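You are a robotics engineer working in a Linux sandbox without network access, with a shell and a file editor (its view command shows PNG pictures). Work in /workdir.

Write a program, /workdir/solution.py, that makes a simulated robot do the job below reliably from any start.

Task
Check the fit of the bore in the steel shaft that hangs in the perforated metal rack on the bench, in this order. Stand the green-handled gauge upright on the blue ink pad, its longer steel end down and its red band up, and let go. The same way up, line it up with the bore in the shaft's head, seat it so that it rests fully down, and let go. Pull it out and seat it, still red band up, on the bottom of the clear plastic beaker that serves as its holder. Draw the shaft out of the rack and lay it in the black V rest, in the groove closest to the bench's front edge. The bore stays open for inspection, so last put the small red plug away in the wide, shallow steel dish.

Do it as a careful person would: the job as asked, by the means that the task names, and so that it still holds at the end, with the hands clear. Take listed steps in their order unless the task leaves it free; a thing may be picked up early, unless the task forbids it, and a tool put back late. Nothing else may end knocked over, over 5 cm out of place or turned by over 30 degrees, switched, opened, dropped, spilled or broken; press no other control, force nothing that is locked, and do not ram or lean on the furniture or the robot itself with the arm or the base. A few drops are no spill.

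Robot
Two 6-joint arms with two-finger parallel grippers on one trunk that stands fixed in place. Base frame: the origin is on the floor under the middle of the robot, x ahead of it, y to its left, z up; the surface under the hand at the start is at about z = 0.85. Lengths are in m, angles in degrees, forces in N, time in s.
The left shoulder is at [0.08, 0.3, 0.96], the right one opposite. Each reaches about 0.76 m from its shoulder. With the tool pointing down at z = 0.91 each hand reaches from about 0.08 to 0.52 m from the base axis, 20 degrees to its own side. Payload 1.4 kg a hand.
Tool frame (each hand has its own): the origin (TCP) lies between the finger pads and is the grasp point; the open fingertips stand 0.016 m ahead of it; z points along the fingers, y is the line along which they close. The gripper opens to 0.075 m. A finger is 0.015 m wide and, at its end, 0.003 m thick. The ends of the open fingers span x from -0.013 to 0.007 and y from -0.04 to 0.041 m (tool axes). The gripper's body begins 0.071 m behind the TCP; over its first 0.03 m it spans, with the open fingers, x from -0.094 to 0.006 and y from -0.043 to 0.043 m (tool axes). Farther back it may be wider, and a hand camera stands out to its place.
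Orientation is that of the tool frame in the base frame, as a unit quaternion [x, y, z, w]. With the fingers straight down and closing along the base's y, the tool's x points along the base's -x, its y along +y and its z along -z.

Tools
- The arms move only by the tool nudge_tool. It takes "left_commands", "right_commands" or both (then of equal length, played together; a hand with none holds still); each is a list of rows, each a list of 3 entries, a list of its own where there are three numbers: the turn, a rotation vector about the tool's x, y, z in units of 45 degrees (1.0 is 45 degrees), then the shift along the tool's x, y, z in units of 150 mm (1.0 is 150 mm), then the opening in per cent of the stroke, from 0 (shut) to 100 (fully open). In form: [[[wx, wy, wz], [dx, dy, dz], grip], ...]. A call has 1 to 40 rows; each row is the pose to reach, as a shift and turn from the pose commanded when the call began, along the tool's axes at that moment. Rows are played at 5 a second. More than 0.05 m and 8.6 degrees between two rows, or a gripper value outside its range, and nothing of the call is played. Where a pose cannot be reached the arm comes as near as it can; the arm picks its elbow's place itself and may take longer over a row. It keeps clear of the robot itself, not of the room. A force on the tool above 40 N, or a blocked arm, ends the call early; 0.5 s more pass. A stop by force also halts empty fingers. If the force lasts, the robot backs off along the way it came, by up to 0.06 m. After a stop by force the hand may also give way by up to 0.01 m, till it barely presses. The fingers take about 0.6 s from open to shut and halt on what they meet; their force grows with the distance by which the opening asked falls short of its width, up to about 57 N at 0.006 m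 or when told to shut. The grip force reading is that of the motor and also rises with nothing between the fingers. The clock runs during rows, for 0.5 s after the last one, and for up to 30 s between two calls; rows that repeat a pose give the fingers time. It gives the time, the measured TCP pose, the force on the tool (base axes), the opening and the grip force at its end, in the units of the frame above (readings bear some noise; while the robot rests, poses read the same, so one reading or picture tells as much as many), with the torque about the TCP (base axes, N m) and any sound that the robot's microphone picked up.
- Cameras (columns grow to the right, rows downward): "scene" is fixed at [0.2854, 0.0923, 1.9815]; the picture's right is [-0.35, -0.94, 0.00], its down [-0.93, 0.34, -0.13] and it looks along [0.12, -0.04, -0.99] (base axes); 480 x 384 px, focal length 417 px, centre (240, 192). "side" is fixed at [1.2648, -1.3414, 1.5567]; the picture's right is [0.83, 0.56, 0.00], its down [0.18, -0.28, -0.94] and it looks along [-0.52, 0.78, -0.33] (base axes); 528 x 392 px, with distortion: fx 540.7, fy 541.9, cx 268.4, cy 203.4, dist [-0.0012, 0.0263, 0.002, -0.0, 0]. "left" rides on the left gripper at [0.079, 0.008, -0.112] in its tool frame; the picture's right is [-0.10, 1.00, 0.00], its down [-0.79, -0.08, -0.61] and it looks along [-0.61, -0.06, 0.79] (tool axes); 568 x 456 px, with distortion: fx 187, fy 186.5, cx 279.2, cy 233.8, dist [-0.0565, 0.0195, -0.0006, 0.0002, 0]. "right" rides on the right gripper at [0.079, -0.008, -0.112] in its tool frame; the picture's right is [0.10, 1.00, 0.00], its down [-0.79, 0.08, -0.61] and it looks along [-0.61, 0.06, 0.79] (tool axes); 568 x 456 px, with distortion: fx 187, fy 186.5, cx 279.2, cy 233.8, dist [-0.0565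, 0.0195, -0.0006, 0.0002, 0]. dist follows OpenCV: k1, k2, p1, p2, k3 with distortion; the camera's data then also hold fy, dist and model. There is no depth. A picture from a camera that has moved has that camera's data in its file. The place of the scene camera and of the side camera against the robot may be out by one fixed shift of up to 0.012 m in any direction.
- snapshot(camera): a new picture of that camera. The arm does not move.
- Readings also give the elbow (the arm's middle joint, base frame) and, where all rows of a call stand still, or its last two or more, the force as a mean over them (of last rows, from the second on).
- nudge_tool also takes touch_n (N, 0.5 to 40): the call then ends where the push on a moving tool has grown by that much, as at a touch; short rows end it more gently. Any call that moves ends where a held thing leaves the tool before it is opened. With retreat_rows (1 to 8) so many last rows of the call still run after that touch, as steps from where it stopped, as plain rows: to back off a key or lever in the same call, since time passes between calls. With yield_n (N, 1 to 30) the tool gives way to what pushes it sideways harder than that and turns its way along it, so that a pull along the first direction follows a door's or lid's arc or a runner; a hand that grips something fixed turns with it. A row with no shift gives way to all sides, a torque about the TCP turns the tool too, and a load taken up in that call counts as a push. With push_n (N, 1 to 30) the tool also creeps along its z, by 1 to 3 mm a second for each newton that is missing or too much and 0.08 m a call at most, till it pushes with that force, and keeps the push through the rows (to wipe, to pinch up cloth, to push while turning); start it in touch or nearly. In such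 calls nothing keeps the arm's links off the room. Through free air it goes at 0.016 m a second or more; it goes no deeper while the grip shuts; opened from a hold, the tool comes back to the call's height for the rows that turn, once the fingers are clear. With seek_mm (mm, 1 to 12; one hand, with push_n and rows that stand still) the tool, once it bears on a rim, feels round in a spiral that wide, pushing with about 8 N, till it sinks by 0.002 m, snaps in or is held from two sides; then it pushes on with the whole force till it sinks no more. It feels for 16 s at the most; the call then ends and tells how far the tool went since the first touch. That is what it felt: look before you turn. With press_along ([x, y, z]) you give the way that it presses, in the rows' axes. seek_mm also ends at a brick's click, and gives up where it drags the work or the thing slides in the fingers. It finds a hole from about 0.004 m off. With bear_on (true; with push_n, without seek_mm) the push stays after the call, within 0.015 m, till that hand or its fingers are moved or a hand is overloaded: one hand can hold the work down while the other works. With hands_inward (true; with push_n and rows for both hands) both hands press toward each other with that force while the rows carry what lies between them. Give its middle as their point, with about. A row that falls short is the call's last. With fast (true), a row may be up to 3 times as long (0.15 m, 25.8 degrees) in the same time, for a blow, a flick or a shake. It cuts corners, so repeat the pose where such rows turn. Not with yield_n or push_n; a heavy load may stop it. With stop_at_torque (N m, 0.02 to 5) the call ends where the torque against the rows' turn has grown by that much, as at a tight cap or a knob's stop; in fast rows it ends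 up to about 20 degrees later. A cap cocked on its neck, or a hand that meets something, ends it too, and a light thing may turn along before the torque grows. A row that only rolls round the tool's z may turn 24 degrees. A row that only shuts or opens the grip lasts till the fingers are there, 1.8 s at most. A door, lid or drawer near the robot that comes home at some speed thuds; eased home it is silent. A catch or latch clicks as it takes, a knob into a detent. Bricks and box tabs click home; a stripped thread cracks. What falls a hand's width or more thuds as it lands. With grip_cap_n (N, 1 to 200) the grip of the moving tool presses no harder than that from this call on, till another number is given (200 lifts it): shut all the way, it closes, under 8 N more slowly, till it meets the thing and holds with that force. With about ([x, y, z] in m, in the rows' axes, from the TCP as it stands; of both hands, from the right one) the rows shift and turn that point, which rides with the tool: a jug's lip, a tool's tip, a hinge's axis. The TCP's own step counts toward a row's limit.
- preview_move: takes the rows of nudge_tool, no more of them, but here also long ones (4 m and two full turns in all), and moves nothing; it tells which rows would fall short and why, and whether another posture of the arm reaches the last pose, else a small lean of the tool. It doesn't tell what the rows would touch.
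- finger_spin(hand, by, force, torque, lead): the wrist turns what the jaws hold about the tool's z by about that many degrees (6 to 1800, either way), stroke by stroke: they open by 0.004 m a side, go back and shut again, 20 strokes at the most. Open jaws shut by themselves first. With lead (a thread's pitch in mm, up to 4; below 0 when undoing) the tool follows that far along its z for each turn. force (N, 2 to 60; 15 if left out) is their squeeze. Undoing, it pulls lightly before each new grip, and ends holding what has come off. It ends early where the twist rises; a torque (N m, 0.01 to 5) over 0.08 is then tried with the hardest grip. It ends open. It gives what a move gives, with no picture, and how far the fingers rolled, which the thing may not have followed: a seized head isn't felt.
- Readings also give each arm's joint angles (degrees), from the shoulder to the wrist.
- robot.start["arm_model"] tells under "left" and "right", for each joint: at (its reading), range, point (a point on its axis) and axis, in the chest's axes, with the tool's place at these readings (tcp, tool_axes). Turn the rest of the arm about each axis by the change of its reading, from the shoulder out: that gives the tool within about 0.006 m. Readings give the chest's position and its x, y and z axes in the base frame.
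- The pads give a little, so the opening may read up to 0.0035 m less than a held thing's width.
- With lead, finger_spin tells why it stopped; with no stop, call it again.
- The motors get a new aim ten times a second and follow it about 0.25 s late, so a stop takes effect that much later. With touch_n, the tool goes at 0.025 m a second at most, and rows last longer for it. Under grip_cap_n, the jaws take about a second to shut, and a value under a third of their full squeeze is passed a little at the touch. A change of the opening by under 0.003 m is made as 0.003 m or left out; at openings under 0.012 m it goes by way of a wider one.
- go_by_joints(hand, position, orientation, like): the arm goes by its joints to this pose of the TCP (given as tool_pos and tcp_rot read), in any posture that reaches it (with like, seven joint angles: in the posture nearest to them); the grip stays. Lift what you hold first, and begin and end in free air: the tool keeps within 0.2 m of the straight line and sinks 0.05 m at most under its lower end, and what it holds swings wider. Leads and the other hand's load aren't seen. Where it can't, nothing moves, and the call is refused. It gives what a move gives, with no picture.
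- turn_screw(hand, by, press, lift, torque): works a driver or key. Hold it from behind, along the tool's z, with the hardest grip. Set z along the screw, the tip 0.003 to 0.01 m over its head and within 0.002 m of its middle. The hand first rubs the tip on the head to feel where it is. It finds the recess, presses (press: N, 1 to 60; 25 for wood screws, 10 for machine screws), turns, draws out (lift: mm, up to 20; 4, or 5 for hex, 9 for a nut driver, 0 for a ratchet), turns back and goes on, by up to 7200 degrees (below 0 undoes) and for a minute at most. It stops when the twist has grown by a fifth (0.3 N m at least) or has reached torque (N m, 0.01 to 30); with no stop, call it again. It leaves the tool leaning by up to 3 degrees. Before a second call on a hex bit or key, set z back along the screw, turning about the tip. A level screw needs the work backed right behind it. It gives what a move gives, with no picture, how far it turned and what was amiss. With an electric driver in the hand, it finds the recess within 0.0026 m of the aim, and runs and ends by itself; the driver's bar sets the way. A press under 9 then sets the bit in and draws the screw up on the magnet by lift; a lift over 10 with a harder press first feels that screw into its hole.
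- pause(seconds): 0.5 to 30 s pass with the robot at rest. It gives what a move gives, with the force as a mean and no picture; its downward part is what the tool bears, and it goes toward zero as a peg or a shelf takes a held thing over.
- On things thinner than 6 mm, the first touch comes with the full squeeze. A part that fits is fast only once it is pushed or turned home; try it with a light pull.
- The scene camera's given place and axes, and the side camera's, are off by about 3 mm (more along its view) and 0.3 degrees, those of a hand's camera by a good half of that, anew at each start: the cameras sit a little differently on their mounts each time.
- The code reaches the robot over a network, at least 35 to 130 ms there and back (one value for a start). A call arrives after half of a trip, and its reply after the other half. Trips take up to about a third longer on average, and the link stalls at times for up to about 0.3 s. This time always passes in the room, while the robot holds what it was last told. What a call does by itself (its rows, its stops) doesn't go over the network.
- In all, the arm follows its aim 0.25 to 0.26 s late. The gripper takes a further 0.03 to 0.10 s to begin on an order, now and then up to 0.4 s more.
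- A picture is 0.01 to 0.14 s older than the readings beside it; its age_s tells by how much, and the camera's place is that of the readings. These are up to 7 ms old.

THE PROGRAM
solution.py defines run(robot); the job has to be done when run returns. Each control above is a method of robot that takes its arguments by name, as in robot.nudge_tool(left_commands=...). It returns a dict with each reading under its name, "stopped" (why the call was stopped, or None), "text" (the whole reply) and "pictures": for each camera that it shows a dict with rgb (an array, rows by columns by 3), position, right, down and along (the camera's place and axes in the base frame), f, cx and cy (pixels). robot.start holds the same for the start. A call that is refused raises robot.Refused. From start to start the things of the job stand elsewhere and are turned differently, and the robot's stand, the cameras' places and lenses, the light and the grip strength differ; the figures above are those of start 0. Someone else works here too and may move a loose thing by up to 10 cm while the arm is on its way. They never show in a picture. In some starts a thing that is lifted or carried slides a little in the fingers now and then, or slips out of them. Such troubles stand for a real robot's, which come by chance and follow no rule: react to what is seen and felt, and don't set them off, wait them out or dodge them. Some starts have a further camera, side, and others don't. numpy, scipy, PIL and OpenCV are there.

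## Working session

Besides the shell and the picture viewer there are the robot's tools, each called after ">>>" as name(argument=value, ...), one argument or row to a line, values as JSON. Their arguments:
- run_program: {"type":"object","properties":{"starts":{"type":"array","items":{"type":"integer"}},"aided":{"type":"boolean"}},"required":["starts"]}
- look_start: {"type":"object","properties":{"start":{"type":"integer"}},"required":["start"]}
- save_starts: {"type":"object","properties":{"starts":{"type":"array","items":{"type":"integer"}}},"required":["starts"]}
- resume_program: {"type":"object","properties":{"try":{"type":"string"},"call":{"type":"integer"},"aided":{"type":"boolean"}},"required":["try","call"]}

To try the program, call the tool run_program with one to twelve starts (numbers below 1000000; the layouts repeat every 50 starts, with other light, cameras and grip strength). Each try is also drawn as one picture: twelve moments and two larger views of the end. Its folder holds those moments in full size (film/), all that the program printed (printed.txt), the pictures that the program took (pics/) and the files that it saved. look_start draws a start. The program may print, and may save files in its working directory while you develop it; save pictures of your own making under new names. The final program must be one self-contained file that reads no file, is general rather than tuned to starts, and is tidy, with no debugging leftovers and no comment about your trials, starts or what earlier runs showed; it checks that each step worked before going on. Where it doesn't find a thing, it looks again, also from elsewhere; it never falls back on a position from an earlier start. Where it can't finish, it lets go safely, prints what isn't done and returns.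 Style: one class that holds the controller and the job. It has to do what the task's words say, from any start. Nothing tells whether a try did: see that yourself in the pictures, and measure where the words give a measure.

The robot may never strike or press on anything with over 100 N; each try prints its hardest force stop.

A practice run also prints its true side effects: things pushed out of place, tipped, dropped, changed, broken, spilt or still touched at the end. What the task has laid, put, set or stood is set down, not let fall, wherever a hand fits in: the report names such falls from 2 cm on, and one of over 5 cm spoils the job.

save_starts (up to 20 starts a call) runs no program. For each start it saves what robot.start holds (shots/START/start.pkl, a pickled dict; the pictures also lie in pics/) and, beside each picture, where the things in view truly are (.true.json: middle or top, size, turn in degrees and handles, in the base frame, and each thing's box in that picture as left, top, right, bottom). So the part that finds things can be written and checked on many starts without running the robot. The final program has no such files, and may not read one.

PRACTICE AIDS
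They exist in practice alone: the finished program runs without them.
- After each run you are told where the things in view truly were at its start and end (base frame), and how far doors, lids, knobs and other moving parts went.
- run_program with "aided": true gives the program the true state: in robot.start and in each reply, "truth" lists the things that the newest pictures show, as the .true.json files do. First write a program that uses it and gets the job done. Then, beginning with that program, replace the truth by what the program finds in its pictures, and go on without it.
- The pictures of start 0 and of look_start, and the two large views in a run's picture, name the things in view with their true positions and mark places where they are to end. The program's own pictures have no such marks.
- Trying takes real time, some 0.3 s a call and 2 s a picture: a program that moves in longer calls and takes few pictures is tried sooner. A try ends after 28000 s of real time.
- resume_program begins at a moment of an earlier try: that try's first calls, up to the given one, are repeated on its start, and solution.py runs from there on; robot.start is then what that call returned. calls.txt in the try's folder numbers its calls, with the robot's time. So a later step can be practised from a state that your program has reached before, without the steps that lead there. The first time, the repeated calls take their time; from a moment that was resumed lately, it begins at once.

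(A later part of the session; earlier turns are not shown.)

```bash
cd /workdir; cat dev/dbg.py dev/drive_full.py dev/lg dev/ls_ dev/zs dev/ed.py dev/show.py dev/tshow.py; ls dev runs | head -120
```

```text
import sys,time,pickle
sys.path.insert(0,'/workdir/dev')
import job
from job import *
from cam import truth
np.set_printoptions(precision=4,suppress=True,linewidth=200)
def mm(v): return (np.asarray(v)*1e3).round(1)
def dg(v): return (np.asarray(v)/DEG).round(2)
class Dbg(BoreCheck):
    def __init__(s,robot,log=True):
        if log: sys.stdout=open('log.txt','w',buffering=1)
        s.n=0; s.T={}; s.t0=time.time(); s.ncall=0; s.data=[]; s.verbose=True
        if 'truth' in robot.start: s.T.update(truth(robot.start['truth']))
        super().__init__(robot)
    def call(s,control,**k):
        t=time.time(); s.ncall+=1
        try: o=super().call(control,**k)
        except Setback as e:
            if 'refused' in str(e): s.ncall-=1
            print('   #%d !!'%s.ncall,control,e); raise
        if o.get('truth'): s.T.update(truth(o['truth']))
        if s.verbose:
            s.data.append((s.ncall,control,{h:(solve_joints(inverse(a.foot)@a.command),s.read_joints(h),s.readings[h+'_ft_force'],s.readings[h+'_ft_torque'],a.aim,a.weight,a.load and a.load.name,place(a.centre)) for h,a in s.arms.items()}))
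            if s.ncall%10==0: pickle.dump(s.data,open('data.pkl','wb'))
        if control!='snapshot' and s.verbose:
            for h in HANDS:
                if h+'_commands' in k or k.get('hand')==h:
                    a=s.arms[h]; q=s.read_joints(h)
                    print('   #%d t%.1f %s n%d'%(s.ncall,o['time'],h[0],len(k.get(h+'_commands',[]))),'at',mm(place(s.tool(h))),'miss',mm(place(links(q)[-1])-place(links(a.aim)[-1])),'dq',dg(q-a.aim).round(1),'gap %.1f w%.1f'%(1e3*s.gap(h),a.weight),s.held(h))
        return o
    def held(s,h):
        l=s.arms[h].load; t=l and s.T.get(TN[l.name])
        return '' if not t else 'T%s/%s'%(mm(t['c']+s.bore0).astype(int),t.get('tilt'))
    def mark(s,what,args):
        d={k:v for k,v in vars(s).items() if k not in('robot','readings','data')}
        pickle.dump((d,what,args),open('s%03d_%s.pkl'%(s.ncall,what),'wb'))
    def restore(s,run,n,what):
        import glob
        d,what,args=pickle.load(open(glob.glob('/workdir/runs/%s/s%03d_%s.pkl'%(run,n,what))[0],'rb')); vars(s).update(d); return args
    def look(s,camera):
        v=super().look(camera); s.keep(v); return v
    def keep(s,v):
        v.n=s.n; d=dict(vars(v)); d['fields']={}; d['T']=dict(s.T); d['holes']=s.holes; d['things']=pickle.loads(pickle.dumps(s.things)); d['read']={k:x for k,x in s.readings.items() if k not in('pictures','truth','text')}
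        d['tools']={h:s.tool(h) for h in HANDS}; d['loads']={h:s.arms[h].load for h in HANDS}
        pickle.dump(d,open('v%03d_%s.pkl'%(s.n,v.camera),'wb')); print('   #%d look'%s.ncall,s.n,v.camera); s.n+=1
    def sight(s,v):
        p0=v.pose; ok=super().sight(v); e=s.arms[v.camera].error
        d=untwist(inverse(p0)@v.pose); r=untwist(inverse(s.camera_pose(v,e))@v.pose)
        print('   sight',ok,'change',dg(d[:3]),mm(d[3:]),'resid',dg(r[:3]),mm(r[3:]),'err',dg(e[:6]),mm(e[6:9]),dg(e[9:12]),mm(e[12:]))
        if ok:
            f='v%03d_%s.pkl'%(v.n,v.camera); x=pickle.load(open(f,'rb')); x['pose0']=x['pose']; x['pose']=v.pose; pickle.dump(x,open(f,'wb'))
        return ok
    def rel(s,name):
        t=s.T.get(TN[name]); 
        if t is None or 'bore0' not in vars(s): return ''
        p=s.things[name]; c=place(p@lift(MID.get(name,0))); e=c-t['c']-s.bore0
        if name in('pad','beaker','dish','rest'): e[2]=0
        return 'err %s tilt %.1f true %s'%(mm(e),np.arccos(np.clip(p[2,2],-1,1))/DEG,t.get('tilt'))
    def track(s,name,views,spread,pivot=None,least=0):
        p0=s.things[name]; ok=super().track(name,views,spread,pivot,least)
        if least and not ok: print('   no better %.2f'%LAST[1]); return ok
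        d=untwist(inverse(p0)@s.things[name]); p=s.things[name]
        print(' track',name,[v.n for v in views],bool(ok),'q %.2f'%LAST[1],'moved',mm(place(p)-place(p0)),dg(d[:2]),s.rel(name))
        pickle.dump((name,[v.n for v in views],p0,LAST[0],dict(s.things)),open('t%03d_%s.pkl'%(views[-1].n,name),'wb')); return ok
    def locate(s,name,views):
        if 'bore0' not in vars(s) and 'bore' in s.T: s.bore0=np.r_[(s.holes[2]-s.T['bore']['c'])[:2],0]
        t=time.time(); QS.clear(); ok=super().locate(name,views); print(' locate',name,ok,mm(place(s.things[name])).round() if ok else '',s.rel(name) if ok else '',s.seat_of(name) if ok else '','q',np.sort(QS)[::-1][:4].round(2),'n',len(QS),'%.0fs'%(time.time()-t)); return ok
    def plan(s,name,target):
        t=time.time(); P=super().plan(name,target); print('PLAN',name,target.kind,' | '.join(desc(s,x) for x in P if x) if P else None,'%.1fs'%(time.time()-t)); return P
for m in ['bring','grasp','take','hand_over','line_up','set_down','draw_out','put_aside','recover','survey']:
    def wrap(m):
        def f(s,*a,**k):
            if m in('bring','take','hand_over','line_up','set_down','recover'): s.mark(m,a)
            print('  >',m,*[x for x in a if isinstance(x,(str,dict))]); return getattr(BoreCheck,m)(s,*a,**k)
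        return f
    setattr(Dbg,m,wrap(m))
TN={'gauge':'green plug gauge','plug':'red bore plug','pad':'ink pad_top','beaker':'plastic beaker','dish':'steel parts dish','rest':'black V rest front groove_top','shaft':'steel shaft'}
MID={'gauge':0.0685,'shaft':0.09,'plug':0.017}
QS=[]; LAST=[None,0]; _fit=job.fit
def _lfit(*a,**k):
    r=_fit(*a,**k); LAST[:]=r; QS.append(r[1]); return r
job.fit=_lfit
def desc(J,st):
    p=st.site.path[0]@st.hold; q=J.joints_for(st.hand,p); pitch=np.arcsin(-p[2,2])
    return '%s:%s g%3.0f l%4.0f p%3.0f q5%4.0f q6%4.0f'%(st.hand[0],st.site.kind,1e3*st.hold[2,3],st.lean/DEG,pitch/DEG,q[4]/DEG,q[5]/DEG)
def loadview(f): return Record(**pickle.load(open(f,'rb')))
import sys,os; sys.path.insert(0,'/workdir/dev')
from dbg import *
import traceback
def run(robot):
    job.ROUNDS=4
    J=Dbg(robot)
    try: J.work()
    except Exception: print(traceback.format_exc())
    print('END real %.0f'%(time.time()-J.t0))
#!/bin/bash
# lg RUN 'from-regex' [n] : moves thinned
sed -n "/$2/,\$p" /workdir/runs/$1/log.txt | grep -v "^  File\|^    [a-z~^]\|^   #[0-9]* look\|^ *[~^]*$" | sed 's/  */ /g; s/\[ /[/g; s/ \]/]/g; s/ dq \[[^]]*\]//' | cut -c1-170 | head -${3:-80}
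#!/bin/bash
# ls_ RUN : summary without moves
for r in "$@"; do for d in /workdir/runs/$r*; do echo "#### $(basename $d) $(grep -o '#[0-9]* t[0-9.]*' $d/log.txt | tail -1)"; grep -a "${PAT:-^PLAN\|^Setback\|^All\|^Not\| track\| locate\|Error\|!!}" $d/log.txt | sed 's/  */ /g; s/\[ /[/g; s/ \]/]/g' | cut -c1-${W:-150}; done; done
#!/usr/bin/env python3
import sys,re
out=[]
for l in open('/workdir/runs/%s/log.txt'%sys.argv[1]):
    m=re.search(r'w(-?[\d.]+) T\[ *(-?\d+) +(-?\d+) +(\d+)\]/(\d+)',l)
    if m and l.startswith('   #'): out.append('%s/%s'%(m[4][-2:],m[5]))
    elif re.search(sys.argv[2] if len(sys.argv)>2 else 'TRIAL|RESULT|track gauge|Setback|Error',l):
        if out: print('   ',len(out),' '.join(out)); out=[]
        print(re.sub(' +',' ',l.strip())[:140])
def sub(p,a,b):
    import glob
    p=glob.glob('/workdir/src/%s_*.py'%p)[0] if len(p)==1 else p
    s=open(p).read(); assert s.count(a)==1,(p,a,s.count(a)); open(p,'w').write(s.replace(a,b))
import sys; sys.path.insert(0,'/workdir/dev')
from dbg import *
from mont import mont
def save(f,rgb): cv2.imwrite(f,np.ascontiguousarray(rgb[...,::-1]))
def canvas(v,s=1.5,mask=False):
    im=v.rgb.copy()
    if mask: im[v.free==0]=im[v.free==0]*0.6+np.array([90,0,0])
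    return cv2.resize(im,None,fx=s,fy=s,interpolation=cv2.INTER_CUBIC)
def dots(im,uv,s,col=(0,255,0),r=0.7):
    for p in np.reshape(uv,(-1,2)):
        if abs(p).max()<3000: cv2.circle(im,tuple(np.int32(((p+0.5)*s-0.5)*8)),int(r*8),col,-1,cv2.LINE_AA,3)
def finish(im,v,s,txt='',crop=(0,330,60,500)):
    if v.camera in HANDS: im=np.ascontiguousarray(im[int(crop[0]*s):int(crop[1]*s),int(crop[2]*s):int(crop[3]*s)][::-1,::-1])
    cv2.putText(im,'%s %s %s'%(getattr(v,'n',''),v.camera,txt),(5,20),0,0.6,(255,255,0),2); return im
if __name__=='__main__':
    run,cols,s=sys.argv[1],int(sys.argv[2]),float(sys.argv[3]); import glob; ims=[]
    for n in sys.argv[4:]:
        v=loadview(glob.glob('/workdir/runs/%s*/v%03d_*.pkl'%(run,int(n)))[0]); ims.append(finish(canvas(v,s),v,s))
    save('/workdir/v/a.png',mont(ims,cols))
def plane(v,o,u,w,ur,wr,res=0.0004,grid=0.02):
    U,V=np.meshgrid(np.arange(ur[0],ur[1],res),np.arange(wr[1],wr[0],-res))
    uv=project(v,np.array(o)+U[...,None]*np.array(u)+V[...,None]*np.array(w)); im=cv2.remap(v.rgb,uv,None,cv2.INTER_CUBIC)
    for g in np.arange(np.ceil(ur[0]/grid)*grid,ur[1],grid):
        x=int(round((g-ur[0])/res)); im[::6,min(x,im.shape[1]-1)]=(255,255,0); cv2.putText(im,'%d'%round(g*1e3),(x+2,12),0,0.4,(255,0,255),1)
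    for g in np.arange(np.ceil(wr[0]/grid)*grid,wr[1],grid):
        y=int(round((wr[1]-g)/res)); im[min(y,im.shape[0]-1),::6]=(255,255,0); cv2.putText(im,'%d'%round(g*1e3),(2,y-2),0,0.4,(255,0,255),1)
    return im
from show import *
import glob
def tview(run,specs,s=2.2,half=105):
    ims=[]
    for sp in specs:
        f=glob.glob('/workdir/runs/%s/t%03d_%s*.pkl'%(run,int(sp.split(':')[0]),(sp+':').split(':')[1]))[0]
        name,ns,p0,p1,things=pickle.load(open(f,'rb'))
        for n in ns:
            v=loadview(glob.glob('/workdir/runs/%s/v%03d_*.pkl'%(run,n))[0])
            class R: start=v.read
            J=BoreCheck(R); J.holes=v.holes; J.things=things; model=J.model_of(name); k=s*(2.5 if v.camera=='scene' else 1)
            im=canvas(v,k)
            for t in terms_of(model,[v],p1): dots(im,trace(t,p1[None])[0],k,(0,255,0) if t.directions is not None else (255,255,0),0.7)
            c=project(v,place(p1@lift(MID.get(name,0.02)))[None])[0]; c=np.clip(c,half*s/k,np.array(v.rgb.shape[1::-1])-half*s/k)
            im=cv2.getRectSubPix(im,(int(2*half*s),)*2,tuple(float(a) for a in c*k)); im=im if v.camera=='scene' else np.ascontiguousarray(im[::-1,::-1])
            cv2.putText(im,'%d %s %s'%(n,v.camera,name),(5,20),0,0.6,(255,255,0),2); ims.append(im)
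    return ims
if __name__=='__main__':
    ims=[]
    for a in sys.argv[2:]:
        run,sp=a.split('/'); ims+=tview(run,sp.split(','))
    save('/workdir/v/a.png',mont(ims,int(sys.argv[1])))
dev:
__pycache__
build.py
cam.py
crop.py
dbg.py
drive_full.py
e1.py
e2.py
e3.py
e4.py
ed.py
fit.py
job.py
kin.py
lg
lib.py
ls_
meas.py
mont.py
rackfit.py
sheet.py
show.py
sum_plan.py
t_bore.py
t_bore2.py
t_bore3.py
t_bore4.py
t_bore5.py
t_dim.py
t_find.py
t_g.py
t_k.py
t_lag.py
t_pad.py
t_plan.py
t_rack.py
t_rest.py
t_scene.py
t_watch.py
table.py
tshow.py
zs

runs:
004_start0
005_start0
006_start0
007_start0
007_start1
007_start3
008_start0
009_start0
010_start0
011_start12
011_start21
011_start3
011_start38
012_start21
012_start3
013_start21
013_start3
014_start0
014_start21
015_start21
016_start21
017_start21
018_start21
019_start21
020_start21
021_start21
022_start21
023_start21
024_start21
025_start0
025_start3
026_start3
027_start3
028_start3
029_start3
030_start3
031_start0
031_start12
031_start3
031_start5
```

```bash
cd /workdir; dev/lg 031_start12 'bring gauge bore' 100
```

```text
 > bring gauge bore
PLAN gauge bore r:pad g128 l 0 p 0 q5 -35 q6 1 | r:bore g128 l 0 p 0 q5 5 q6 1 0.7s
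 > take gauge
 > grasp gauge
 #50 t112.5 r n33 at [515.7 -378.9 990.4] miss [-1.3 -0.2 -1.1] gap 67.0 w0.0 
 track gauge [13] True q 0.54 moved [4.2 2.9 -0.6] [0. 0.] err [3.3 2.7 -0.1] tilt 0.0 true 0
 #52 t115.4 r n10 at [572.3 -357.1 990.5] miss [-0.7 0.3 -0.4] gap 67.0 w0.0 
 #53 t117.0 r n3 at [573.2 -357.8 989.4] miss [0.2 -0.4 -1.5] gap 26.7 w0.0 
 #54 t118.5 r n5 at [573.7 -357.6 990.5] miss [0.6 -0.2 -0.4] gap 26.7 w2.6 T[573 -357 933]/0
 > draw_out right
 #55 t119.4 r n0 at [572.5 -357.4 1005.9] miss [-0.7 0.4 -4.9] gap 26.7 w2.6 T[571 -357 947]/1
 #56 t120.1 r n0 at [573.5 -357.5 1018.] miss [0.3 0.2 -1.4] gap 26.7 w2.6 T[572 -357 959]/0
 #57 t121.1 r n2 at [573.5 -357.5 1018.] miss [0.3 0.2 -1.4] gap 26.7 w2.6 T[572 -357 959]/0
PLAN gauge bore r:bore g126 l 0 p 0 q5 5 q6 1 0.4s
 > line_up gauge
 #58 t128.4 r n28 at [699.5 -19.2 1193.8] miss [0.8 1. -3.1] gap 26.7 w2.6 T[694 -18 1132]/1
 #60 t136.3 l n36 at [630.8 -1.6 1059.3] miss [-0.1 -0.1 0.6] gap 75.0 w0.0 
 #61 t137.1 l n1 at [630.7 -1.9 1059.2] miss [-0.2 -0.4 0.5] gap 75.0 w0.0 
 #63 t146.1 l n40 at [614.1 25.2 1059.8] miss [-0.1 -10.7 -12.3] gap 75.0 w0.0 
 #64 t147.3 l n3 at [615.3 34.2 1069.] miss [1.1 -1. -3.3] gap 75.0 w0.0 
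 #65 t148.1 l n1 at [615.1 33.9 1068.5] miss [0.9 -1.3 -3.8] gap 75.0 w0.0 
 #67 t153.7 l n25 at [280.8 559.6 1150.1] miss [0.8 -0.4 0.] gap 75.0 w0.0 
 track shaft [14] False q 0.00 moved [0. 0. 0.] [0. 0.] err [-0.1 0.2 0.] tilt 0.0 true 0
 track shaft [15] True q 0.49 moved [-2.1 0.8 2.2] [-0.02 -0.01] err [-2.2 1. 2.2] tilt 0.0 true 0
 track shaft [16] True q 0.38 moved [-0.3 1.3 1.3] [-0.01 0.02] err [-0.4 1.5 1.3] tilt 0.0 true 0
 track gauge [15, 16] True q 0.49 moved [-7.8 -0.1 -5.1] [0. 0.] err [0.8 1.5 -2.3] tilt 0.4 true 1
 no better 0.52
 no better 0.53
 #68 t155.8 r n2 at [703.6 -19.4 1181.5] miss [-2.6 0.8 -6.] gap 26.7 w2.6 T[698 -15 1126]/1
 #69 t156.7 r n2 at [704.7 -20.2 1194.6] miss [-2.1 -0.3 7.] gap 26.7 w2.6 T[699 -16 1132]/1
 #70 t157.7 r n2 at [704.9 -20.8 1193.5] miss [-1.8 -0.8 5.9] gap 26.7 w2.6 T[698 -17 1131]/1
 #71 t158.7 r n2 at [707. -20. 1180.3] miss [0.6 0.2 -7.3] gap 26.7 w2.6 T[699 -17 1118]/2
 #72 t159.6 r n2 at [708.2 -19.4 1185.5] miss [1.6 0.7 -2.] gap 26.7 w2.6 T[701 -16 1123]/1
 #73 t160.6 r n2 at [705.7 -20.6 1186.2] miss [-0.8 -0.5 -1.4] gap 26.7 w2.6 T[698 -18 1123]/2
 #75 t168.7 l n37 at [632.7 -2.7 1064.2] miss [1.5 0.7 0.5] gap 75.0 w0.0 
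 #76 t169.4 l n1 at [632.7 -2.7 1064.1] miss [1.5 0.7 0.4] gap 75.0 w0.0 
 #78 t178.6 l n40 at [631.8 1.4 1060.7] miss [-0.1 -6. -8.1] gap 75.0 w0.0 
 #79 t179.8 l n3 at [633. 6.7 1065.9] miss [1.2 0. -3.] gap 75.0 w0.0 
 #80 t180.6 l n1 at [632.5 5.8 1065.5] miss [0.7 -0.9 -3.4] gap 75.0 w0.0 
 #82 t186.5 l n26 at [280.1 559.2 1151.7] miss [0.1 -0.8 1.6] gap 75.0 w0.0 
 track shaft [17] False q 0.00 moved [0. 0. 0.] [0. 0.] err [-0.1 0.2 0.] tilt 0.0 true 0
 track shaft [18] True q 0.52 moved [-2.4 1.1 2.7] [-0.03 -0.] err [-2.4 1.3 2.7] tilt 0.0 true 0
 track shaft [19] True q 0.34 moved [3.8 2.4 0.4] [-0. 0.01] err [3.8 2.6 0.4] tilt 0.0 true 0
 track gauge [18, 19] True q 0.46 moved [-2.4 1.5 -0.6] [0. -0.] err [0. 1.3 -2.1] tilt 0.3 true 1
 no better 0.50
 no better 0.51
 #83 t190.1 r n8 at [703.9 -24. 1168.1] miss [-0.8 -0.4 24.] gap 26.7 w2.6 T[695 -21 1107]/5
 #84 t191.0 r n2 at [702. -24.9 1167.9] miss [-2.6 -1.3 23.9] gap 26.7 w2.6 T[690 -24 1107]/6
 #85 t192.1 r n2 at [705.2 -22.3 1166.] miss [0.4 1.3 22.] gap 26.7 w2.6 T[694 -22 1107]/6
 #86 t193.2 r n2 at [705.3 -23.6 1165.8] miss [0.6 -0. 21.8] gap 26.7 w2.6 T[693 -23 1107]/6
 #87 t194.2 r n2 at [707.6 -23. 1165.9] miss [2.8 0.6 21.9] gap 26.7 w2.6 T[694 -23 1107]/6
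 #88 t195.2 r n2 at [709.5 -22.1 1165.5] miss [4.6 1.5 21.6] gap 26.7 w2.6 T[696 -22 1107]/6
 #89 t196.1 r n2 at [710.6 -21.9 1164.8] miss [5.7 1.7 20.9] gap 26.7 w2.6 T[695 -23 1107]/8
 > set_down gauge
 #90 t200.5 r n19 at [702.9 -25.9 1168.6] miss [5.3 0.9 -9.9] gap 26.7 w2.6 T[700 -20 1107]/2
 #91 t201.5 r n2 at [699.4 -25. 1170.4] miss [1.8 1.8 -8.1] gap 26.7 w2.6 T[697 -21 1108]/1
 #92 t202.4 r n2 at [699.3 -26.5 1171.2] miss [1.7 0.3 -7.3] gap 26.7 w2.6 T[697 -21 1109]/1
 #93 t203.4 r n2 at [696.7 -26.7 1179.5] miss [-1. -0. 0.9] gap 26.7 w2.6 T[695 -22 1117]/2
 #94 t204.4 r n2 at [697.1 -26.9 1182.1] miss [-0.7 -0.3 3.6] gap 26.7 w2.6 T[696 -21 1121]/3
 #95 t205.3 r n2 at [697.4 -27.4 1178.5] miss [-0.3 -0.7 -0.1] gap 26.7 w2.6 T[695 -22 1118]/2
 #96 t207.3 r n7 at [698.1 -26.8 1168.6] miss [0.5 -0.1 -1.9] gap 26.7 w2.6 T[696 -22 1107]/2
 #97 t209.4 r n7 at [697.7 -26.2 1167.6] miss [0.5 0.7 -2.4] gap 26.7 w1.4 T[696 -22 1107]/2
 #98 t211.4 r n7 at [692.5 -29.3 1167.5] miss [1.2 0.2 -2.] gap 26.7 w1.4 T[691 -25 1107]/2
 #99 t213.3 r n7 at [706.7 -22.6 1165.9] miss [-0.4 -0.1 -3.1] gap 26.7 w1.4 T[698 -22 1107]/5
 #100 t214.1 r n0 at [710.5 -21.4 1166.4] miss [1.3 0.2 4.7] gap 26.7 w1.6 T[703 -19 1106]/3
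 #101 t214.9 r n0 at [709.3 -22.4 1165.1] miss [-0.1 -0.7 3.4] gap 26.7 w1.3 T[701 -20 1106]/4
 #102 t215.7 r n0 at [710.2 -22.4 1166.5] miss [1.2 -0.2 5.4] gap 26.7 w1.0 T[703 -20 1106]/4
 #103 t216.5 r n0 at [708.3 -21.2 1166.9] miss [0.2 1. 5.8] gap 26.7 w0.7 T[702 -20 1106]/3
 #104 t217.2 r n0 at [708.5 -21.7 1165.8] miss [0.6 -0.4 4.7] gap 26.7 w0.4 T[702 -20 1106]/3
 #105 t218.1 r n0 at [707.9 -20.9 1164.6] miss [-1.3 -0.6 3.5] gap 26.7 w0.1 T[701 -22 1106]/4
 #106 t218.8 r n0 at [710.4 -21. 1164.8] miss [-0.8 -0.7 4.5] gap 26.7 w-0.2 T[702 -20 1106]/5
 #107 t219.6 r n0 at [711.7 -22.8 1164.2] miss [0.1 -1. 3.9] gap 26.7 w-0.5 T[702 -20 1106]/5
 #108 t220.5 r n0 at [710.1 -24.7 1165.6] miss [0.6 -1. 5.9] gap 26.7 w-0.8 T[702 -21 1107]/4
 #109 t221.3 r n0 at [706.4 -24.6 1165.5] miss [0.1 -0.8 5.7] gap 26.7 w-1.1 T[700 -22 1107]/2
 #110 t222.1 r n0 at [704.7 -20.7 1164.9] miss [-0.7 1. 5.] gap 26.7 w-1.4 T[700 -20 1106]/2
 #111 t222.9 r n0 at [707. -18.4 1163.1] miss [-1. 0.7 3.3] gap 26.7 w-1.7 T[700 -20 1106]/4
 #112 t223.8 r n0 at [711.9 -18.7 1162.9] miss [-0.6 -0.2 4.6] gap 26.7 w-2.0 T[703 -19 1106]/5
 #113 t224.6 r n0 at [714.2 -21.5 1163.3] miss [-0. -0.4 5.1] gap 26.7 w-2.3 T[703 -20 1106]/6
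 #114 t225.5 r n0 at [711.5 -25.6 1164.4] miss [0.2 -1. 6.2] gap 26.7 w-2.6 T[703 -22 1107]/4
 #115 t226.4 r n0 at [705.3 -26.4 1164.2] miss [-0.3 -0.7 5.8] gap 26.7 w-2.9 T[700 -24 1107]/2
 #116 t227.1 r n0 at [701.7 -21.6 1164.1] miss [-1.1 1.4 5.5] gap 26.7 w-2.9 T[698 -21 1106]/1
 #117 t228.0 r n0 at [704.9 -18. 1162.8] miss [-0.8 0.6 4.2] gap 26.7 w-2.9 T[700 -19 1106]/3
 #118 t228.9 r n0 at [712.7 -17.5 1163.7] miss [0.2 -0.9 5.4] gap 26.7 w-2.9 T[703 -18 1106]/6
 #119 t229.8 r n0 at [707.9 -22.3 1166.5] miss [2.2 1.9 65.3] gap 26.7 w-2.9 T[698 -21 1106]/3
 #120 t230.8 r n0 at [715.8 -25.3 1144.3] miss [2.3 -0.4 -13.8] gap 26.7 w-2.9 T[705 -22 1107]/4
 #121 t231.6 r n0 at [712.8 -26.1 1164.6] miss [-1.7 -1.8 24.8] gap 26.7 w-0.7 T[705 -22 1107]/3
 #122 t232.4 r n0 at [713.2 -25.8 1163.6] miss [-1.6 -1.4 23.9] gap 26.7 w-1.0 T[706 -22 1107]/3
 #123 t233.2 r n0 at [714.4 -26.1 1162.7] miss [0. -1.2 22.9] gap 26.4 w-1.3 T[706 -22 1107]/3
 #124 t234.0 r n0 at [712.9 -26.3 1163.2] miss [-0.6 -1.4 23.4] gap 26.4 w-1.6 T[705 -22 1107]/3
 #125 t234.8 r n0 at [712.5 -25.5 1162.1] miss [-0.8 -1.4 22.2] gap 26.4 w-1.9 T[705 -23 1107]/3
 #126 t235.6 r n0 at [712.8 -23.5 1162.2] miss [-1.8 -0.5 22.4] gap 26.4 w-2.2 T[705 -23 1106]/4
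 #127 t236.4 r n0 at [714.8 -24.4 1161.5] miss [-1.7 -1.4 21.9] gap 26.4 w-2.5 T[705 -22 1106]/5
 #128 t237.2 r n0 at [717.5 -25.1 1161.8] miss [0.4 -0.6 22.3] gap 26.7 w-2.8 T[707 -22 1107]/5
 #129 t238.0 r n0 at [714.1 -27.4 1163.1] miss [-0.8 -1.1 23.4] gap 26.4 w-2.9 T[705 -24 1107]/5
 #130 t238.8 r n0 at [710.8 -27.8 1162.9] miss [-0.9 -1.3 23.] gap 26.4 w-2.9 T[703 -24 1107]/4
 #131 t239.6 r n0 at [709.4 -23.8 1161.6] miss [-1.3 0.7 21.6] gap 26.4 w-2.9 T[703 -23 1107]/3
 #132 t240.4 r n0 at [712.1 -21.3 1161.1] miss [-1.4 0.5 21.2] gap 26.4 w-2.9 T[704 -22 1106]/4
 #133 t241.3 r n0 at [716.8 -21.7 1161.] miss [-1. -0.5 21.5] gap 26.4 w-2.9 T[705 -21 1106]/6
 #134 t242.1 r n0 at [718.6 -24.5 1161.8] miss [-1.1 -0.7 22.5] gap 26.4 w-2.9 T[706 -22 1106]/7
 #135 t243.0 r n0 at [715.9 -28.3 1162.8] miss [-0.7 -1. 23.4] gap 26.4 w-2.9 T[705 -24 1107]/6
```

```bash
cd /workdir; dev/lg 031_start5 'bring shaft rest' 75
```

```text
 > bring shaft rest
PLAN shaft rest l:rack g161 l 10 p 10 q5 -0 q6 1 | l:air g161 l 10 p 10 q5 32 q6 8 | r:air g 93 l 0 p -0 q5 -40 q6 -0 | r:rest g 93 l 0 p 67 q5 -4 q6 79 2.2s
 > take shaft
 > grasp shaft
 #174 t334.1 l n26 at [598.1 15.6 1029.6] miss [0.5 -1. 1.] gap 75.0 w0.0 
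 track shaft [33] True q 0.50 moved [2.4 1.7 1.3] [0. 0.] err [2.3 2.1 1.3] tilt 0.0 true 0
 #176 t337.3 l n12 at [645.8 -9.9 1021.1] miss [-1. -1. 0.7] gap 75.0 w0.0 
 #177 t339.2 l n3 at [645.5 -10.3 1021.2] miss [-1.3 -1.4 0.8] gap 43.0 w0.0 
 #178 t340.0 l n0 at [645.9 -10.1 1022.1] miss [-0.9 -1.2 1.7] gap 43.0 w9.0 T[646 -10 948]/1
 #179 t340.8 l n0 at [645.9 -10.1 1023.] miss [-0.9 -1.2 2.6] gap 43.0 w9.0 T[646 -10 948]/1
 #180 t341.6 l n0 at [646.2 -9.8 1024.1] miss [-0.6 -0.9 3.7] gap 43.0 w9.0 T[646 -10 948]/1
 #181 t342.4 l n0 at [646.7 -9.3 1024.6] miss [-0.1 -0.4 4.2] gap 43.0 w9.0 T[646 -11 948]/1
 #182 t343.1 l n0 at [646.6 -9.6 1026.2] miss [-0.2 -0.7 5.8] gap 43.0 w9.0 T[646 -10 948]/0
 > draw_out left
 #183 t344.0 l n0 at [644.9 -10.2 1037.6] miss [-0.5 0.1 -9.1] gap 43.0 w9.0 T[642 -10 957]/2
 #184 t344.8 l n0 at [645.9 -10.3 1063.1] miss [1.9 -0.9 5.3] gap 43.0 w9.0 T[647 -12 984]/1
 #185 t345.6 l n0 at [638. -6.5 1082.4] miss [0.6 -0.5 -1.3] gap 43.0 w9.0 T[643 -11 1003]/5
 #186 t346.4 l n0 at [628.3 -2.5 1101.7] miss [-1.2 -0.8 -1.2] gap 43.0 w9.0 T[637 -9 1023]/8
 #187 t347.3 l n0 at [624.8 1.5 1118.1] miss [-0.1 0.8 -3.8] gap 43.0 w9.0 T[633 -7 1041]/8
 #188 t348.1 l n0 at [621.8 1.8 1134.8] miss [-0.6 -0.1 -3.4] gap 43.0 w9.0 T[630 -6 1057]/8
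 #189 t348.9 l n0 at [620.1 3.3 1153.3] miss [0.3 -0.1 -2.2] gap 43.0 w9.0 T[629 -5 1076]/9
 #190 t349.7 l n0 at [618.3 4.3 1162.9] miss [0.3 -0. -3.6] gap 43.0 w9.0 T[627 -4 1085]/9
 #191 t350.5 l n0 at [618. 4.3 1165.8] miss [-0.1 -0. -0.7] gap 43.0 w9.0 T[627 -4 1088]/9
 #192 t351.3 l n0 at [617.9 4.3 1166.] miss [-0.1 -0. -0.5] gap 43.0 w9.0 T[627 -4 1088]/9
 #193 t352.1 l n0 at [617.8 4.3 1166.2] miss [-0.2 -0. -0.3] gap 43.0 w9.0 T[627 -4 1089]/9
PLAN shaft rest l:air g162 l 10 p 10 q5 28 q6 7 | r:air g 93 l 0 p -0 q5 -45 q6 -0 | r:rest g 93 l 0 p 67 q5 -4 q6 79 0.6s
 > hand_over shaft
 #194 t353.5 l n0 at [610.8 3.4 1163.1] miss [168.6 2.9 -8.3] gap 43.0 w9.0 T[619 -4 1085]/8
 #195 t354.2 l n0 at [598.5 1.9 1163.4] miss [156.6 1.4 -8.] gap 43.0 w9.0 T[606 -5 1085]/7
 #196 t355.1 l n0 at [578.2 -0.3 1165.9] miss [136.7 -0.7 -5.5] gap 43.0 w9.0 T[583 -6 1088]/5
 #197 t355.9 l n0 at [557.6 -1.6 1170.5] miss [116.5 -2. -0.9] gap 43.0 w9.0 T[561 -7 1093]/4
 #198 t356.7 l n0 at [537.3 -2.4 1169.7] miss [96.6 -2.8 -1.8] gap 43.0 w9.0 T[539 -6 1092]/3
 #199 t357.5 l n0 at [517.5 -2.9 1172.7] miss [77.1 -3.3 1.1] gap 43.0 w9.0 T[518 -7 1095]/2
 #200 t358.3 l n0 at [498. -2.2 1170.7] miss [58. -2.7 -1.] gap 43.0 w9.0 T[497 -6 1094]/1
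 #201 t359.1 l n0 at [477.9 -1.3 1172.3] miss [38.2 -1.8 0.5] gap 43.0 w9.0 T[476 -4 1096]/0
 #202 t360.0 l n0 at [458.2 -0.2 1169.] miss [18.8 -0.7 -3.] gap 43.0 w9.0 T[454 -2 1092]/1
 #203 t360.8 l n0 at [444.7 0.4 1171.4] miss [5.4 -0.1 -0.6] gap 43.0 w9.0 T[441 -1 1095]/1
 #204 t361.6 l n0 at [437.6 0.8 1168.7] miss [-1.6 0.3 -3.4] gap 43.0 w9.0 T[434 0 1090]/1
 #205 t362.4 l n0 at [438.4 0.8 1175.6] miss [-0.8 0.3 3.6] gap 42.8 w9.0 T[435 -1 1097]/1
 > grasp shaft
 #206 t368.0 r n25 at [416.6 -54.5 1113.3] miss [-0.5 -0.2 6.6] gap 72.2 w0.0 
 #207 t369.0 r n2 at [418.8 -52.6 1101.6] miss [1.9 1.7 -5.1] gap 72.2 w0.0 
 #208 t370.0 r n2 at [415.9 -53.7 1105.1] miss [-1.1 0.6 -1.6] gap 72.2 w0.0 
 track shaft [34] True q 0.26 moved [-3.7 -2.6 -6.1] [1.11 -1.16] err [-0.9 -1.6 0.4] tilt 2.1 true 1
 #210 t372.7 r n9 at [431. -8.1 1098.4] miss [-1.3 -1.5 -4.] gap 72.2 w0.0 
 #211 t373.7 r n2 at [432.5 -6.6 1101.7] miss [0.1 -0. -0.6] gap 72.2 w0.0 
 #212 t375.3 r n3 at [434.1 -6.7 1104.6] miss [1.6 -0.1 2.3] gap 32.7 w0.0 
 #213 t376.9 l n5 at [437.9 1.2 1168.9] miss [-1.3 0.7 -3.3] gap 42.8 w0.0 T[436 -1 1093]/0
 #213 t376.9 r n5 at [433.8 -6.3 1100.9] miss [1.4 0.3 -1.4] gap 32.7 w5.0 T[436 -1 1093]/0
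 #214 t378.3 l n3 at [439.2 0.5 1172.5] miss [0. -0. 0.4] gap 74.7 w0.0 
 #215 t380.3 l n7 at [412.2 47.5 1183.9] miss [-0. -0.1 2.3] gap 74.7 w0.0 
 #216 t385.5 l n23 at [279.2 558.8 1150.] miss [-0.8 -1.2 -0.] gap 74.7 w0.0 
 #217 t386.3 r n0 at [435.4 -5.5 1092.7] miss [3.1 1.2 -9.6] gap 32.7 w9.0 T[437 -1 1084]/1
 #218 t387.1 r n0 at [437.2 -5.6 1100.1] miss [4.8 1. -2.2] gap 32.7 w9.0 T[439 0 1090]/1
PLAN shaft rest r:rest g 95 l 0 p 68 q5 -4 q6 79 0.4s
 > line_up shaft
 #219 t390.3 r n0 at [439.9 -9.2 1098.8] miss [-170.7 335.9 144.5] gap 32.7 w9.0 T[441 -3 1090]/1
 #220 t391.1 r n0 at [450. -15.9 1103.1] miss [-160.6 329.2 148.8] gap 32.7 w9.0 T[451 -9 1094]/3
 #221 t391.9 r n0 at [465.6 -26. 1109.5] miss [-144.9 319.2 155.2] gap 32.7 w9.0 T[467 -20 1101]/7
 #222 t392.8 r n0 at [480.4 -35.5 1113.6] miss [-130.1 309.7 159.3] gap 32.7 w9.0 T[483 -30 1104]/11
 #223 t393.6 r n0 at [493.9 -48.6 1120.1] miss [-116.5 296.6 165.8] gap 32.7 w9.0 T[495 -41 1112]/15
 #224 t394.4 r n0 at [507.8 -60.2 1125.1] miss [-102.6 285. 170.9] gap 32.7 w9.0 T[510 -54 1116]/19
 #225 t395.2 r n0 at [519.2 -72.5 1129.8] miss [-91.1 272.7 175.6] gap 32.7 w9.0 T[521 -66 1121]/22
 #226 t396.1 r n0 at [531.7 -86.1 1134.] miss [-78.5 259.1 179.8] gap 32.7 w9.0 T[534 -80 1125]/26
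 #227 t396.9 r n0 at [542.5 -100.2 1140.3] miss [-67.7 245. 186.1] gap 32.7 w9.0 T[545 -94 1132]/30
 #228 t397.7 r n0 at [553. -114. 1144.6] miss [-57.1 231.2 190.4] gap 32.7 w9.0 T[556 -107 1136]/33
 #229 t398.5 r n0 at [562.5 -129.9 1149.2] miss [-47.5 215.3 195.] gap 32.7 w9.0 T[565 -123 1141]/37
 #230 t399.3 r n0 at [570.9 -145.5 1156.3] miss [-39.1 199.7 202.1] gap 32.7 w9.0 T[574 -139 1148]/41
 #231 t400.2 r n0 at [579. -160.5 1160.2] miss [-31. 184.7 206.] gap 32.7 w9.0 T[582 -155 1152]/44
 #232 t401.0 r n0 at [585.8 -177.7 1165.7] miss [-24.1 167.5 211.5] gap 32.7 w9.0 T[589 -171 1158]/48
 #233 t401.9 r n0 at [591.9 -194.7 1170.7] miss [-18. 150.5 216.4] gap 32.7 w9.0 T[595 -188 1163]/51
 #234 t402.7 r n0 at [597.3 -211.1 1175.9] miss [-12.5 134.1 221.6] gap 32.7 w9.0 T[601 -205 1168]/54
 #235 t403.5 r n0 at [601. -228. 1179.8] miss [-8.8 117.2 225.5] gap 32.7 w9.0 T[605 -222 1172]/57
 #236 t404.3 r n0 at [605.5 -246.5 1185.4] miss [-4.2 98.7 231.1] gap 32.7 w9.0 T[610 -240 1178]/60
 #237 t405.1 r n0 at [607.5 -263.3 1189.3] miss [-2.1 81.9 235.] gap 32.7 w9.0 T[613 -258 1182]/64
```

```bash
cd /workdir; dev/lg 031_start5 '#252 ' 60 | cut -c1-140; PAT='^PLAN\|^Setback\| locate' W=110 dev/ls_ 031_start5 | tail -42
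```

```text
 #252 t417.2 r n0 at [615.4 -343.7 996.1] miss [8.6 1. 40.] gap 32.4 w9.0 T[620 -340 989]/89
 #253 t418.0 r n0 at [611.5 -344.3 977.] miss [4.9 0.4 20.6] gap 32.4 w9.0 T[616 -341 969]/90
 #254 t418.8 r n0 at [608.6 -344.3 961.8] miss [2.1 0.3 5.3] gap 32.4 w9.0 T[613 -341 953]/90
 #255 t419.6 r n0 at [607.4 -343.8 958.] miss [1. 0.8 1.4] gap 32.4 w9.0 T[612 -340 950]/90
 track rest [35, 36] True q 0.60 moved [-1.4 0.5 -0.] [-0. -0.] err [1.4 0.3 0.] tilt 0.0 true None
 track shaft [35, 36] False q 0.20 moved [0. 0. 0.] [0. -0.] err [-2.1 1.6 6.8] tilt 89.4 true 90
 track shaft [35, 36] False q 0.21 moved [0. 0. 0.] [0. -0.] err [-2.1 1.6 6.8] tilt 89.4 true 90
 track shaft [35, 36] True q 0.29 moved [3.3 -1.7 -7.3] [10.12 3.62] err [-8.4 1.5 13.2] tilt 80.7 true 90
 #258 t421.6 r n0 at [606.9 -344. 954.5] miss [-4.6 -0.9 21.4] gap 32.4 w9.0 T[612 -338 946]/91
 #259 t422.4 r n0 at [607.6 -344.5 951.7] miss [-3.9 -1.4 18.5] gap 32.4 w9.0 T[612 -338 944]/92
 #260 t423.2 r n0 at [608.2 -345.2 949.9] miss [-3.4 -2.2 16.6] gap 32.4 w9.0 T[613 -338 942]/94
 #261 t424.0 r n0 at [609. -344.3 940.8] miss [-2.6 -1.3 7.4] gap 32.4 w9.0 T[614 -337 933]/96
 #262 t424.8 r n0 at [610.7 -343.9 940.7] miss [-1. -1. 7.3] gap 32.4 w9.0 T[615 -337 933]/97
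 #263 t425.6 r n0 at [611. -344.2 935.] miss [-0.7 -1.3 1.5] gap 32.4 w9.0 T[615 -337 927]/99
 #264 t426.4 r n0 at [610.9 -343.9 933.3] miss [-0.8 -1. -0.2] gap 32.4 w9.0 T[615 -337 926]/99
 track rest [37, 38] True q 0.59 moved [-0. -1.9 -0.] [0. 0.] err [1.4 -1.5 0.] tilt 0.0 true None
 track shaft [37, 38] True q 0.27 moved [1. -0.1 0.5] [0. 0.] err [-8.4 -2.8 11.9] tilt 89.7 true 99
 no better 0.27
 no better 0.27
 #267 t428.3 r n0 at [611.1 -345.9 934.1] miss [0.4 -1.3 1.2] gap 32.4 w9.0 T[615 -338 926]/99
 #268 t429.1 r n0 at [611.6 -345.3 931.2] miss [0.9 -0.7 -1.7] gap 32.4 w9.0 T[616 -338 923]/100
 #269 t429.9 r n0 at [610. -345.1 931.7] miss [-0.7 -0.5 -1.2] gap 32.4 w9.0 T[614 -338 923]/100
 > set_down shaft
 #270 t430.8 r n0 at [612.6 -345.8 919.5] miss [1.8 -1.1 8.1] gap 32.4 w9.0 T[617 -338 911]/97
 #271 t431.6 r n0 at [613.8 -343.5 910.] miss [3. 1.1 10.9] gap 32.2 w9.0 T[619 -336 901]/90
 #272 t432.4 r n0 at [613.4 -342.4 907.9] miss [2.5 2.3 18.5] gap 32.0 w9.0 T[618 -336 900]/90
 #273 t433.2 r n0 at [613.3 -344. 907.7] miss [2.4 0.6 20.] gap 32.0 w9.0 T[618 -336 900]/90
 #274 t434.0 r n0 at [613.4 -343.7 907.8] miss [2.5 0.9 20.7] gap 32.0 w8.1 T[618 -336 900]/90
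 #275 t434.8 r n0 at [613.3 -343.5 907.3] miss [2.4 1.1 20.2] gap 32.0 w7.2 T[618 -336 900]/90
Setback: the shaft doesn't go down.
 > recover
 #276 t435.6 l n0 at [278.9 559. 1152.3] miss [0.2 -0. -0.1] gap 74.7 w0.0 
 #277 t436.4 r n0 at [612.6 -341.9 908.8] miss [-0.7 1.7 1.3] gap 32.0 w7.2 T[618 -336 900]/90
 #278 t437.1 r n0 at [612.4 -342.6 909.3] miss [-0.9 0.9 1.9] gap 32.0 w9.0 T[618 -336 900]/90
 #279 t437.9 r n0 at [613.1 -343.3 909.1] miss [-0.2 0.2 1.7] gap 32.0 w9.0 T[618 -336 900]/90
 #280 t438.7 r n0 at [613.6 -343. 910.4] miss [0.3 0.5 3.] gap 32.0 w9.0 T[619 -336 901]/90
 > draw_out right
 #281 t439.6 r n0 at [612.7 -344.9 931.4] miss [1.9 -0.3 2.5] gap 32.0 w9.0 T[618 -338 923]/90
 #282 t440.4 r n0 at [612.7 -344.9 931.5] miss [1.9 -0.3 2.6] gap 32.0 w9.0 T[618 -338 923]/90
 #283 t441.2 r n0 at [612.7 -344.9 931.5] miss [1.9 -0.3 2.6] gap 32.0 w9.0 T[618 -338 923]/90
 #284 t442.1 r n0 at [612.4 -351.3 925.4] miss [128.1 311.2 -162.3] gap 32.0 w9.0 T[618 -344 916]/89
 #285 t442.9 r n0 at [615.1 -364.3 930.9] miss [130.8 298.2 -156.7] gap 32.0 w9.0 T[620 -358 921]/87
 #286 t443.7 r n0 at [617. -381.1 937.3] miss [132.7 281.3 -150.1] gap 32.0 w9.0 T[622 -376 926]/83
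 #287 t444.5 r n0 at [617.4 -400.6 943.5] miss [133.1 261.7 -143.7] gap 32.0 w9.0 T[623 -395 932]/80
 #288 t445.4 r n0 at [616.9 -418.8 950.7] miss [132.6 243.4 -136.3] gap 32.0 w9.0 T[623 -413 939]/76
 #289 t446.2 r n0 at [615.2 -437.8 956.4] miss [130.9 224.3 -130.3] gap 32.0 w9.0 T[621 -433 945]/71
 #290 t447.0 r n0 at [613.2 -456.7 963.2] miss [128.8 205.3 -123.3] gap 32.0 w9.0 T[620 -452 951]/67
 #291 t447.8 r n0 at [610.9 -474.3 972.] miss [126.5 187.6 -114.3] gap 32.0 w9.0 T[618 -470 959]/62
 #292 t448.6 r n0 at [605.2 -492.4 977.6] miss [120.7 169.4 -108.5] gap 32.0 w9.0 T[612 -489 965]/58
 #293 t449.5 r n0 at [601.4 -510.3 986.6] miss [116.8 151.4 -99.3] gap 32.0 w9.0 T[608 -507 973]/52
 #294 t450.3 r n0 at [593.8 -527.3 992.8] miss [109.2 134.4 -92.9] gap 32.0 w9.0 T[601 -524 980]/48
 #295 t451.1 r n0 at [587.3 -544.6 1003.2] miss [102.6 117. -82.3] gap 32.0 w9.0 T[595 -542 989]/43
 #296 t451.9 r n0 at [579.2 -560.3 1008.6] miss [94.4 101.3 -76.7] gap 32.0 w9.0 T[587 -559 995]/38
 #297 t452.7 r n0 at [570.6 -575.3 1020.] miss [85.6 86.3 -65.1] gap 32.0 w9.0 T[578 -575 1006]/33
 #298 t453.5 r n0 at [560.5 -591.2 1026.6] miss [75.4 70.4 -58.4] gap 32.0 w9.0 T[569 -591 1013]/29
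 #299 t454.3 r n0 at [550.9 -604.9 1037.8] miss [65.7 56.7 -47.] gap 32.0 w9.0 T[559 -605 1023]/24
 #300 t455.1 r n0 at [538.5 -618.2 1044.6] miss [53.2 43.4 -40.1] gap 32.0 w9.0 T[547 -620 1030]/19
 #301 t456.0 r n0 at [526.5 -631.5 1056.8] miss [41. 30.1 -27.7] gap 32.0 w9.0 T[535 -633 1042]/14
 #302 t456.8 r n0 at [514. -642.1 1065.1] miss [28.3 19.6 -19.3] gap 32.0 w9.0 T[522 -645 1050]/10
 #303 t457.6 r n0 at [499.5 -652.7 1075.7] miss [13.7 9. -8.6] gap 32.0 w9.0 T[508 -657 1061]/5
 locate shaft True [646. -11. 858.] err [0.5 0.4 0.] tilt 0.0 true 0 rack q [0.35 0.18] n 2 6s
 locate gauge True [510. -64. 864.] err [-0.6 -0.8 0.7] tilt 90.0 true 90 bench q [0.47 0.46 0.46 0.32] n 4 4s
 locate plug True [556. 70. 850.] err [0.5 -0.4 0.] tilt 0.0 true 0 bench q [0.66 0.35 0.32 0.23] n 4 2s
PLAN gauge pad r:bench g 77 l 150 p 60 q5 16 q6 30 | r:pad g 77 l 150 p 30 q5 -60 q6 84 1.9s
PLAN gauge pad r:pad g 76 l 150 p 30 q5 -60 q6 84 0.6s
Setback: a move ended early: stopped in row 13 (right hand): the held thing left the tool; the commanded pose 
 locate pad True [413. -371. 850.] err [-1. -1.1 0.] tilt 0.0 true None bench q [0.57] n 1 0s
 locate beaker True [521. -226. 850.] err [0. -2.3 0.] tilt 0.0 true 0 bench q [0.4] n 1 0s
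 locate dish True [382. 91. 850.] err [1.5 1.2 0.] tilt 0.0 true 0 bench q [0.48] n 1 0s
 locate rest True [608. -343. 850.] err [2.8 -0.2 0.] tilt 0.0 true None bench q [0.47] n 1 0s
 locate shaft True [645. -11. 858.] err [-0.1 0.4 0.] tilt 0.0 true 0 rack q [0.34] n 1 1s
 locate gauge True [512. -50. 864.] err [-0.2 -0.2 -0.3] tilt 90.0 true 90 bench q [0.45 0.45 0.35 0.03] n 5 3
 locate plug True [556. 70. 850.] err [0.5 -0.4 0.] tilt 0.0 true 0 bench q [0.68] n 1 0s
PLAN gauge pad r:bench g 76 l 160 p 70 q5 18 q6 61 | r:pad g 76 l 160 p 20 q5 -70 q6 78 1.7s
PLAN gauge pad r:pad g 74 l 160 p 20 q5 -69 q6 78 0.5s
PLAN gauge bore r:pad g128 l 0 p -0 q5 -67 q6 -0 | r:bore g128 l 0 p 0 q5 4 q6 -0 0.8s
PLAN gauge bore r:bore g126 l 0 p 0 q5 4 q6 -0 0.5s
PLAN gauge beaker r:bore g128 l 0 p 0 q5 4 q6 -0 | r:beaker g128 l 0 p 0 q5 45 q6 -0 1.0s
PLAN gauge beaker r:beaker g128 l 0 p -0 q5 45 q6 -1 0.6s
PLAN shaft rest l:rack g161 l 10 p 10 q5 -0 q6 1 | l:air g161 l 10 p 10 q5 32 q6 8 | r:air g 93 l 0 p -0 q5 -4
PLAN shaft rest l:air g162 l 10 p 10 q5 28 q6 7 | r:air g 93 l 0 p -0 q5 -45 q6 -0 | r:rest g 93 l 0 p 67 q5 -
PLAN shaft rest r:rest g 95 l 0 p 68 q5 -4 q6 79 0.4s
Setback: the shaft doesn't go down.
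 locate pad True [413. -372. 850.] err [-1.1 -2.2 0.] tilt 0.0 true None bench q [0.61] n 1 0s
 locate beaker True [522. -224. 850.] err [1. -1.3 0.] tilt 0.0 true 0 bench q [0.36] n 1 0s
 locate dish True [378. 91. 850.] err [-0.8 1.4 0.] tilt 0.0 true 0 bench q [0.49] n 1 0s
 locate rest True [606. -346. 850.] err [1.4 -2.3 0.] tilt 0.0 true None bench q [0.58] n 1 0s
 locate gauge False q [0.26 0.25 0.24 0.22] n 26 7s
 locate plug True [556. 70. 850.] err [0.5 -0.3 0.] tilt 0.0 true 0 bench q [0.67] n 1 0s
PLAN shaft rest None 0.3s
Setback: there is no room to put the shaft aside.
 locate pad True [413. -372. 850.] err [-1.1 -2.1 0.] tilt 0.0 true None bench q [0.59] n 1 0s
 locate beaker True [522. -224. 850.] err [1. -1.3 0.] tilt 0.0 true 0 bench q [0.39] n 1 0s
 locate dish True [382. 92. 850.] err [2.6 2.1 0.] tilt 0.0 true 0 bench q [0.48] n 1 0s
 locate rest True [606. -346. 850.] err [1.5 -2.3 0.] tilt 0.0 true None bench q [0.62] n 1 0s
 locate gauge True [664. 433. 990.] err [134.5 655.6 -0.1] tilt 177.5 true 0 bench q [0.32 0.3 0.29 0.29] n 26
 locate plug True [556. 70. 850.] err [0.3 -0.4 0.] tilt 0.0 true 0 bench q [0.66] n 1 0s
PLAN gauge beaker None 0.6s
Setback: no grip serves to bring the gauge there.
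Setback: there is no room to put the shaft aside.
Setback: there is no room to put the shaft aside.
Setback: there is no room to put the shaft aside.
```

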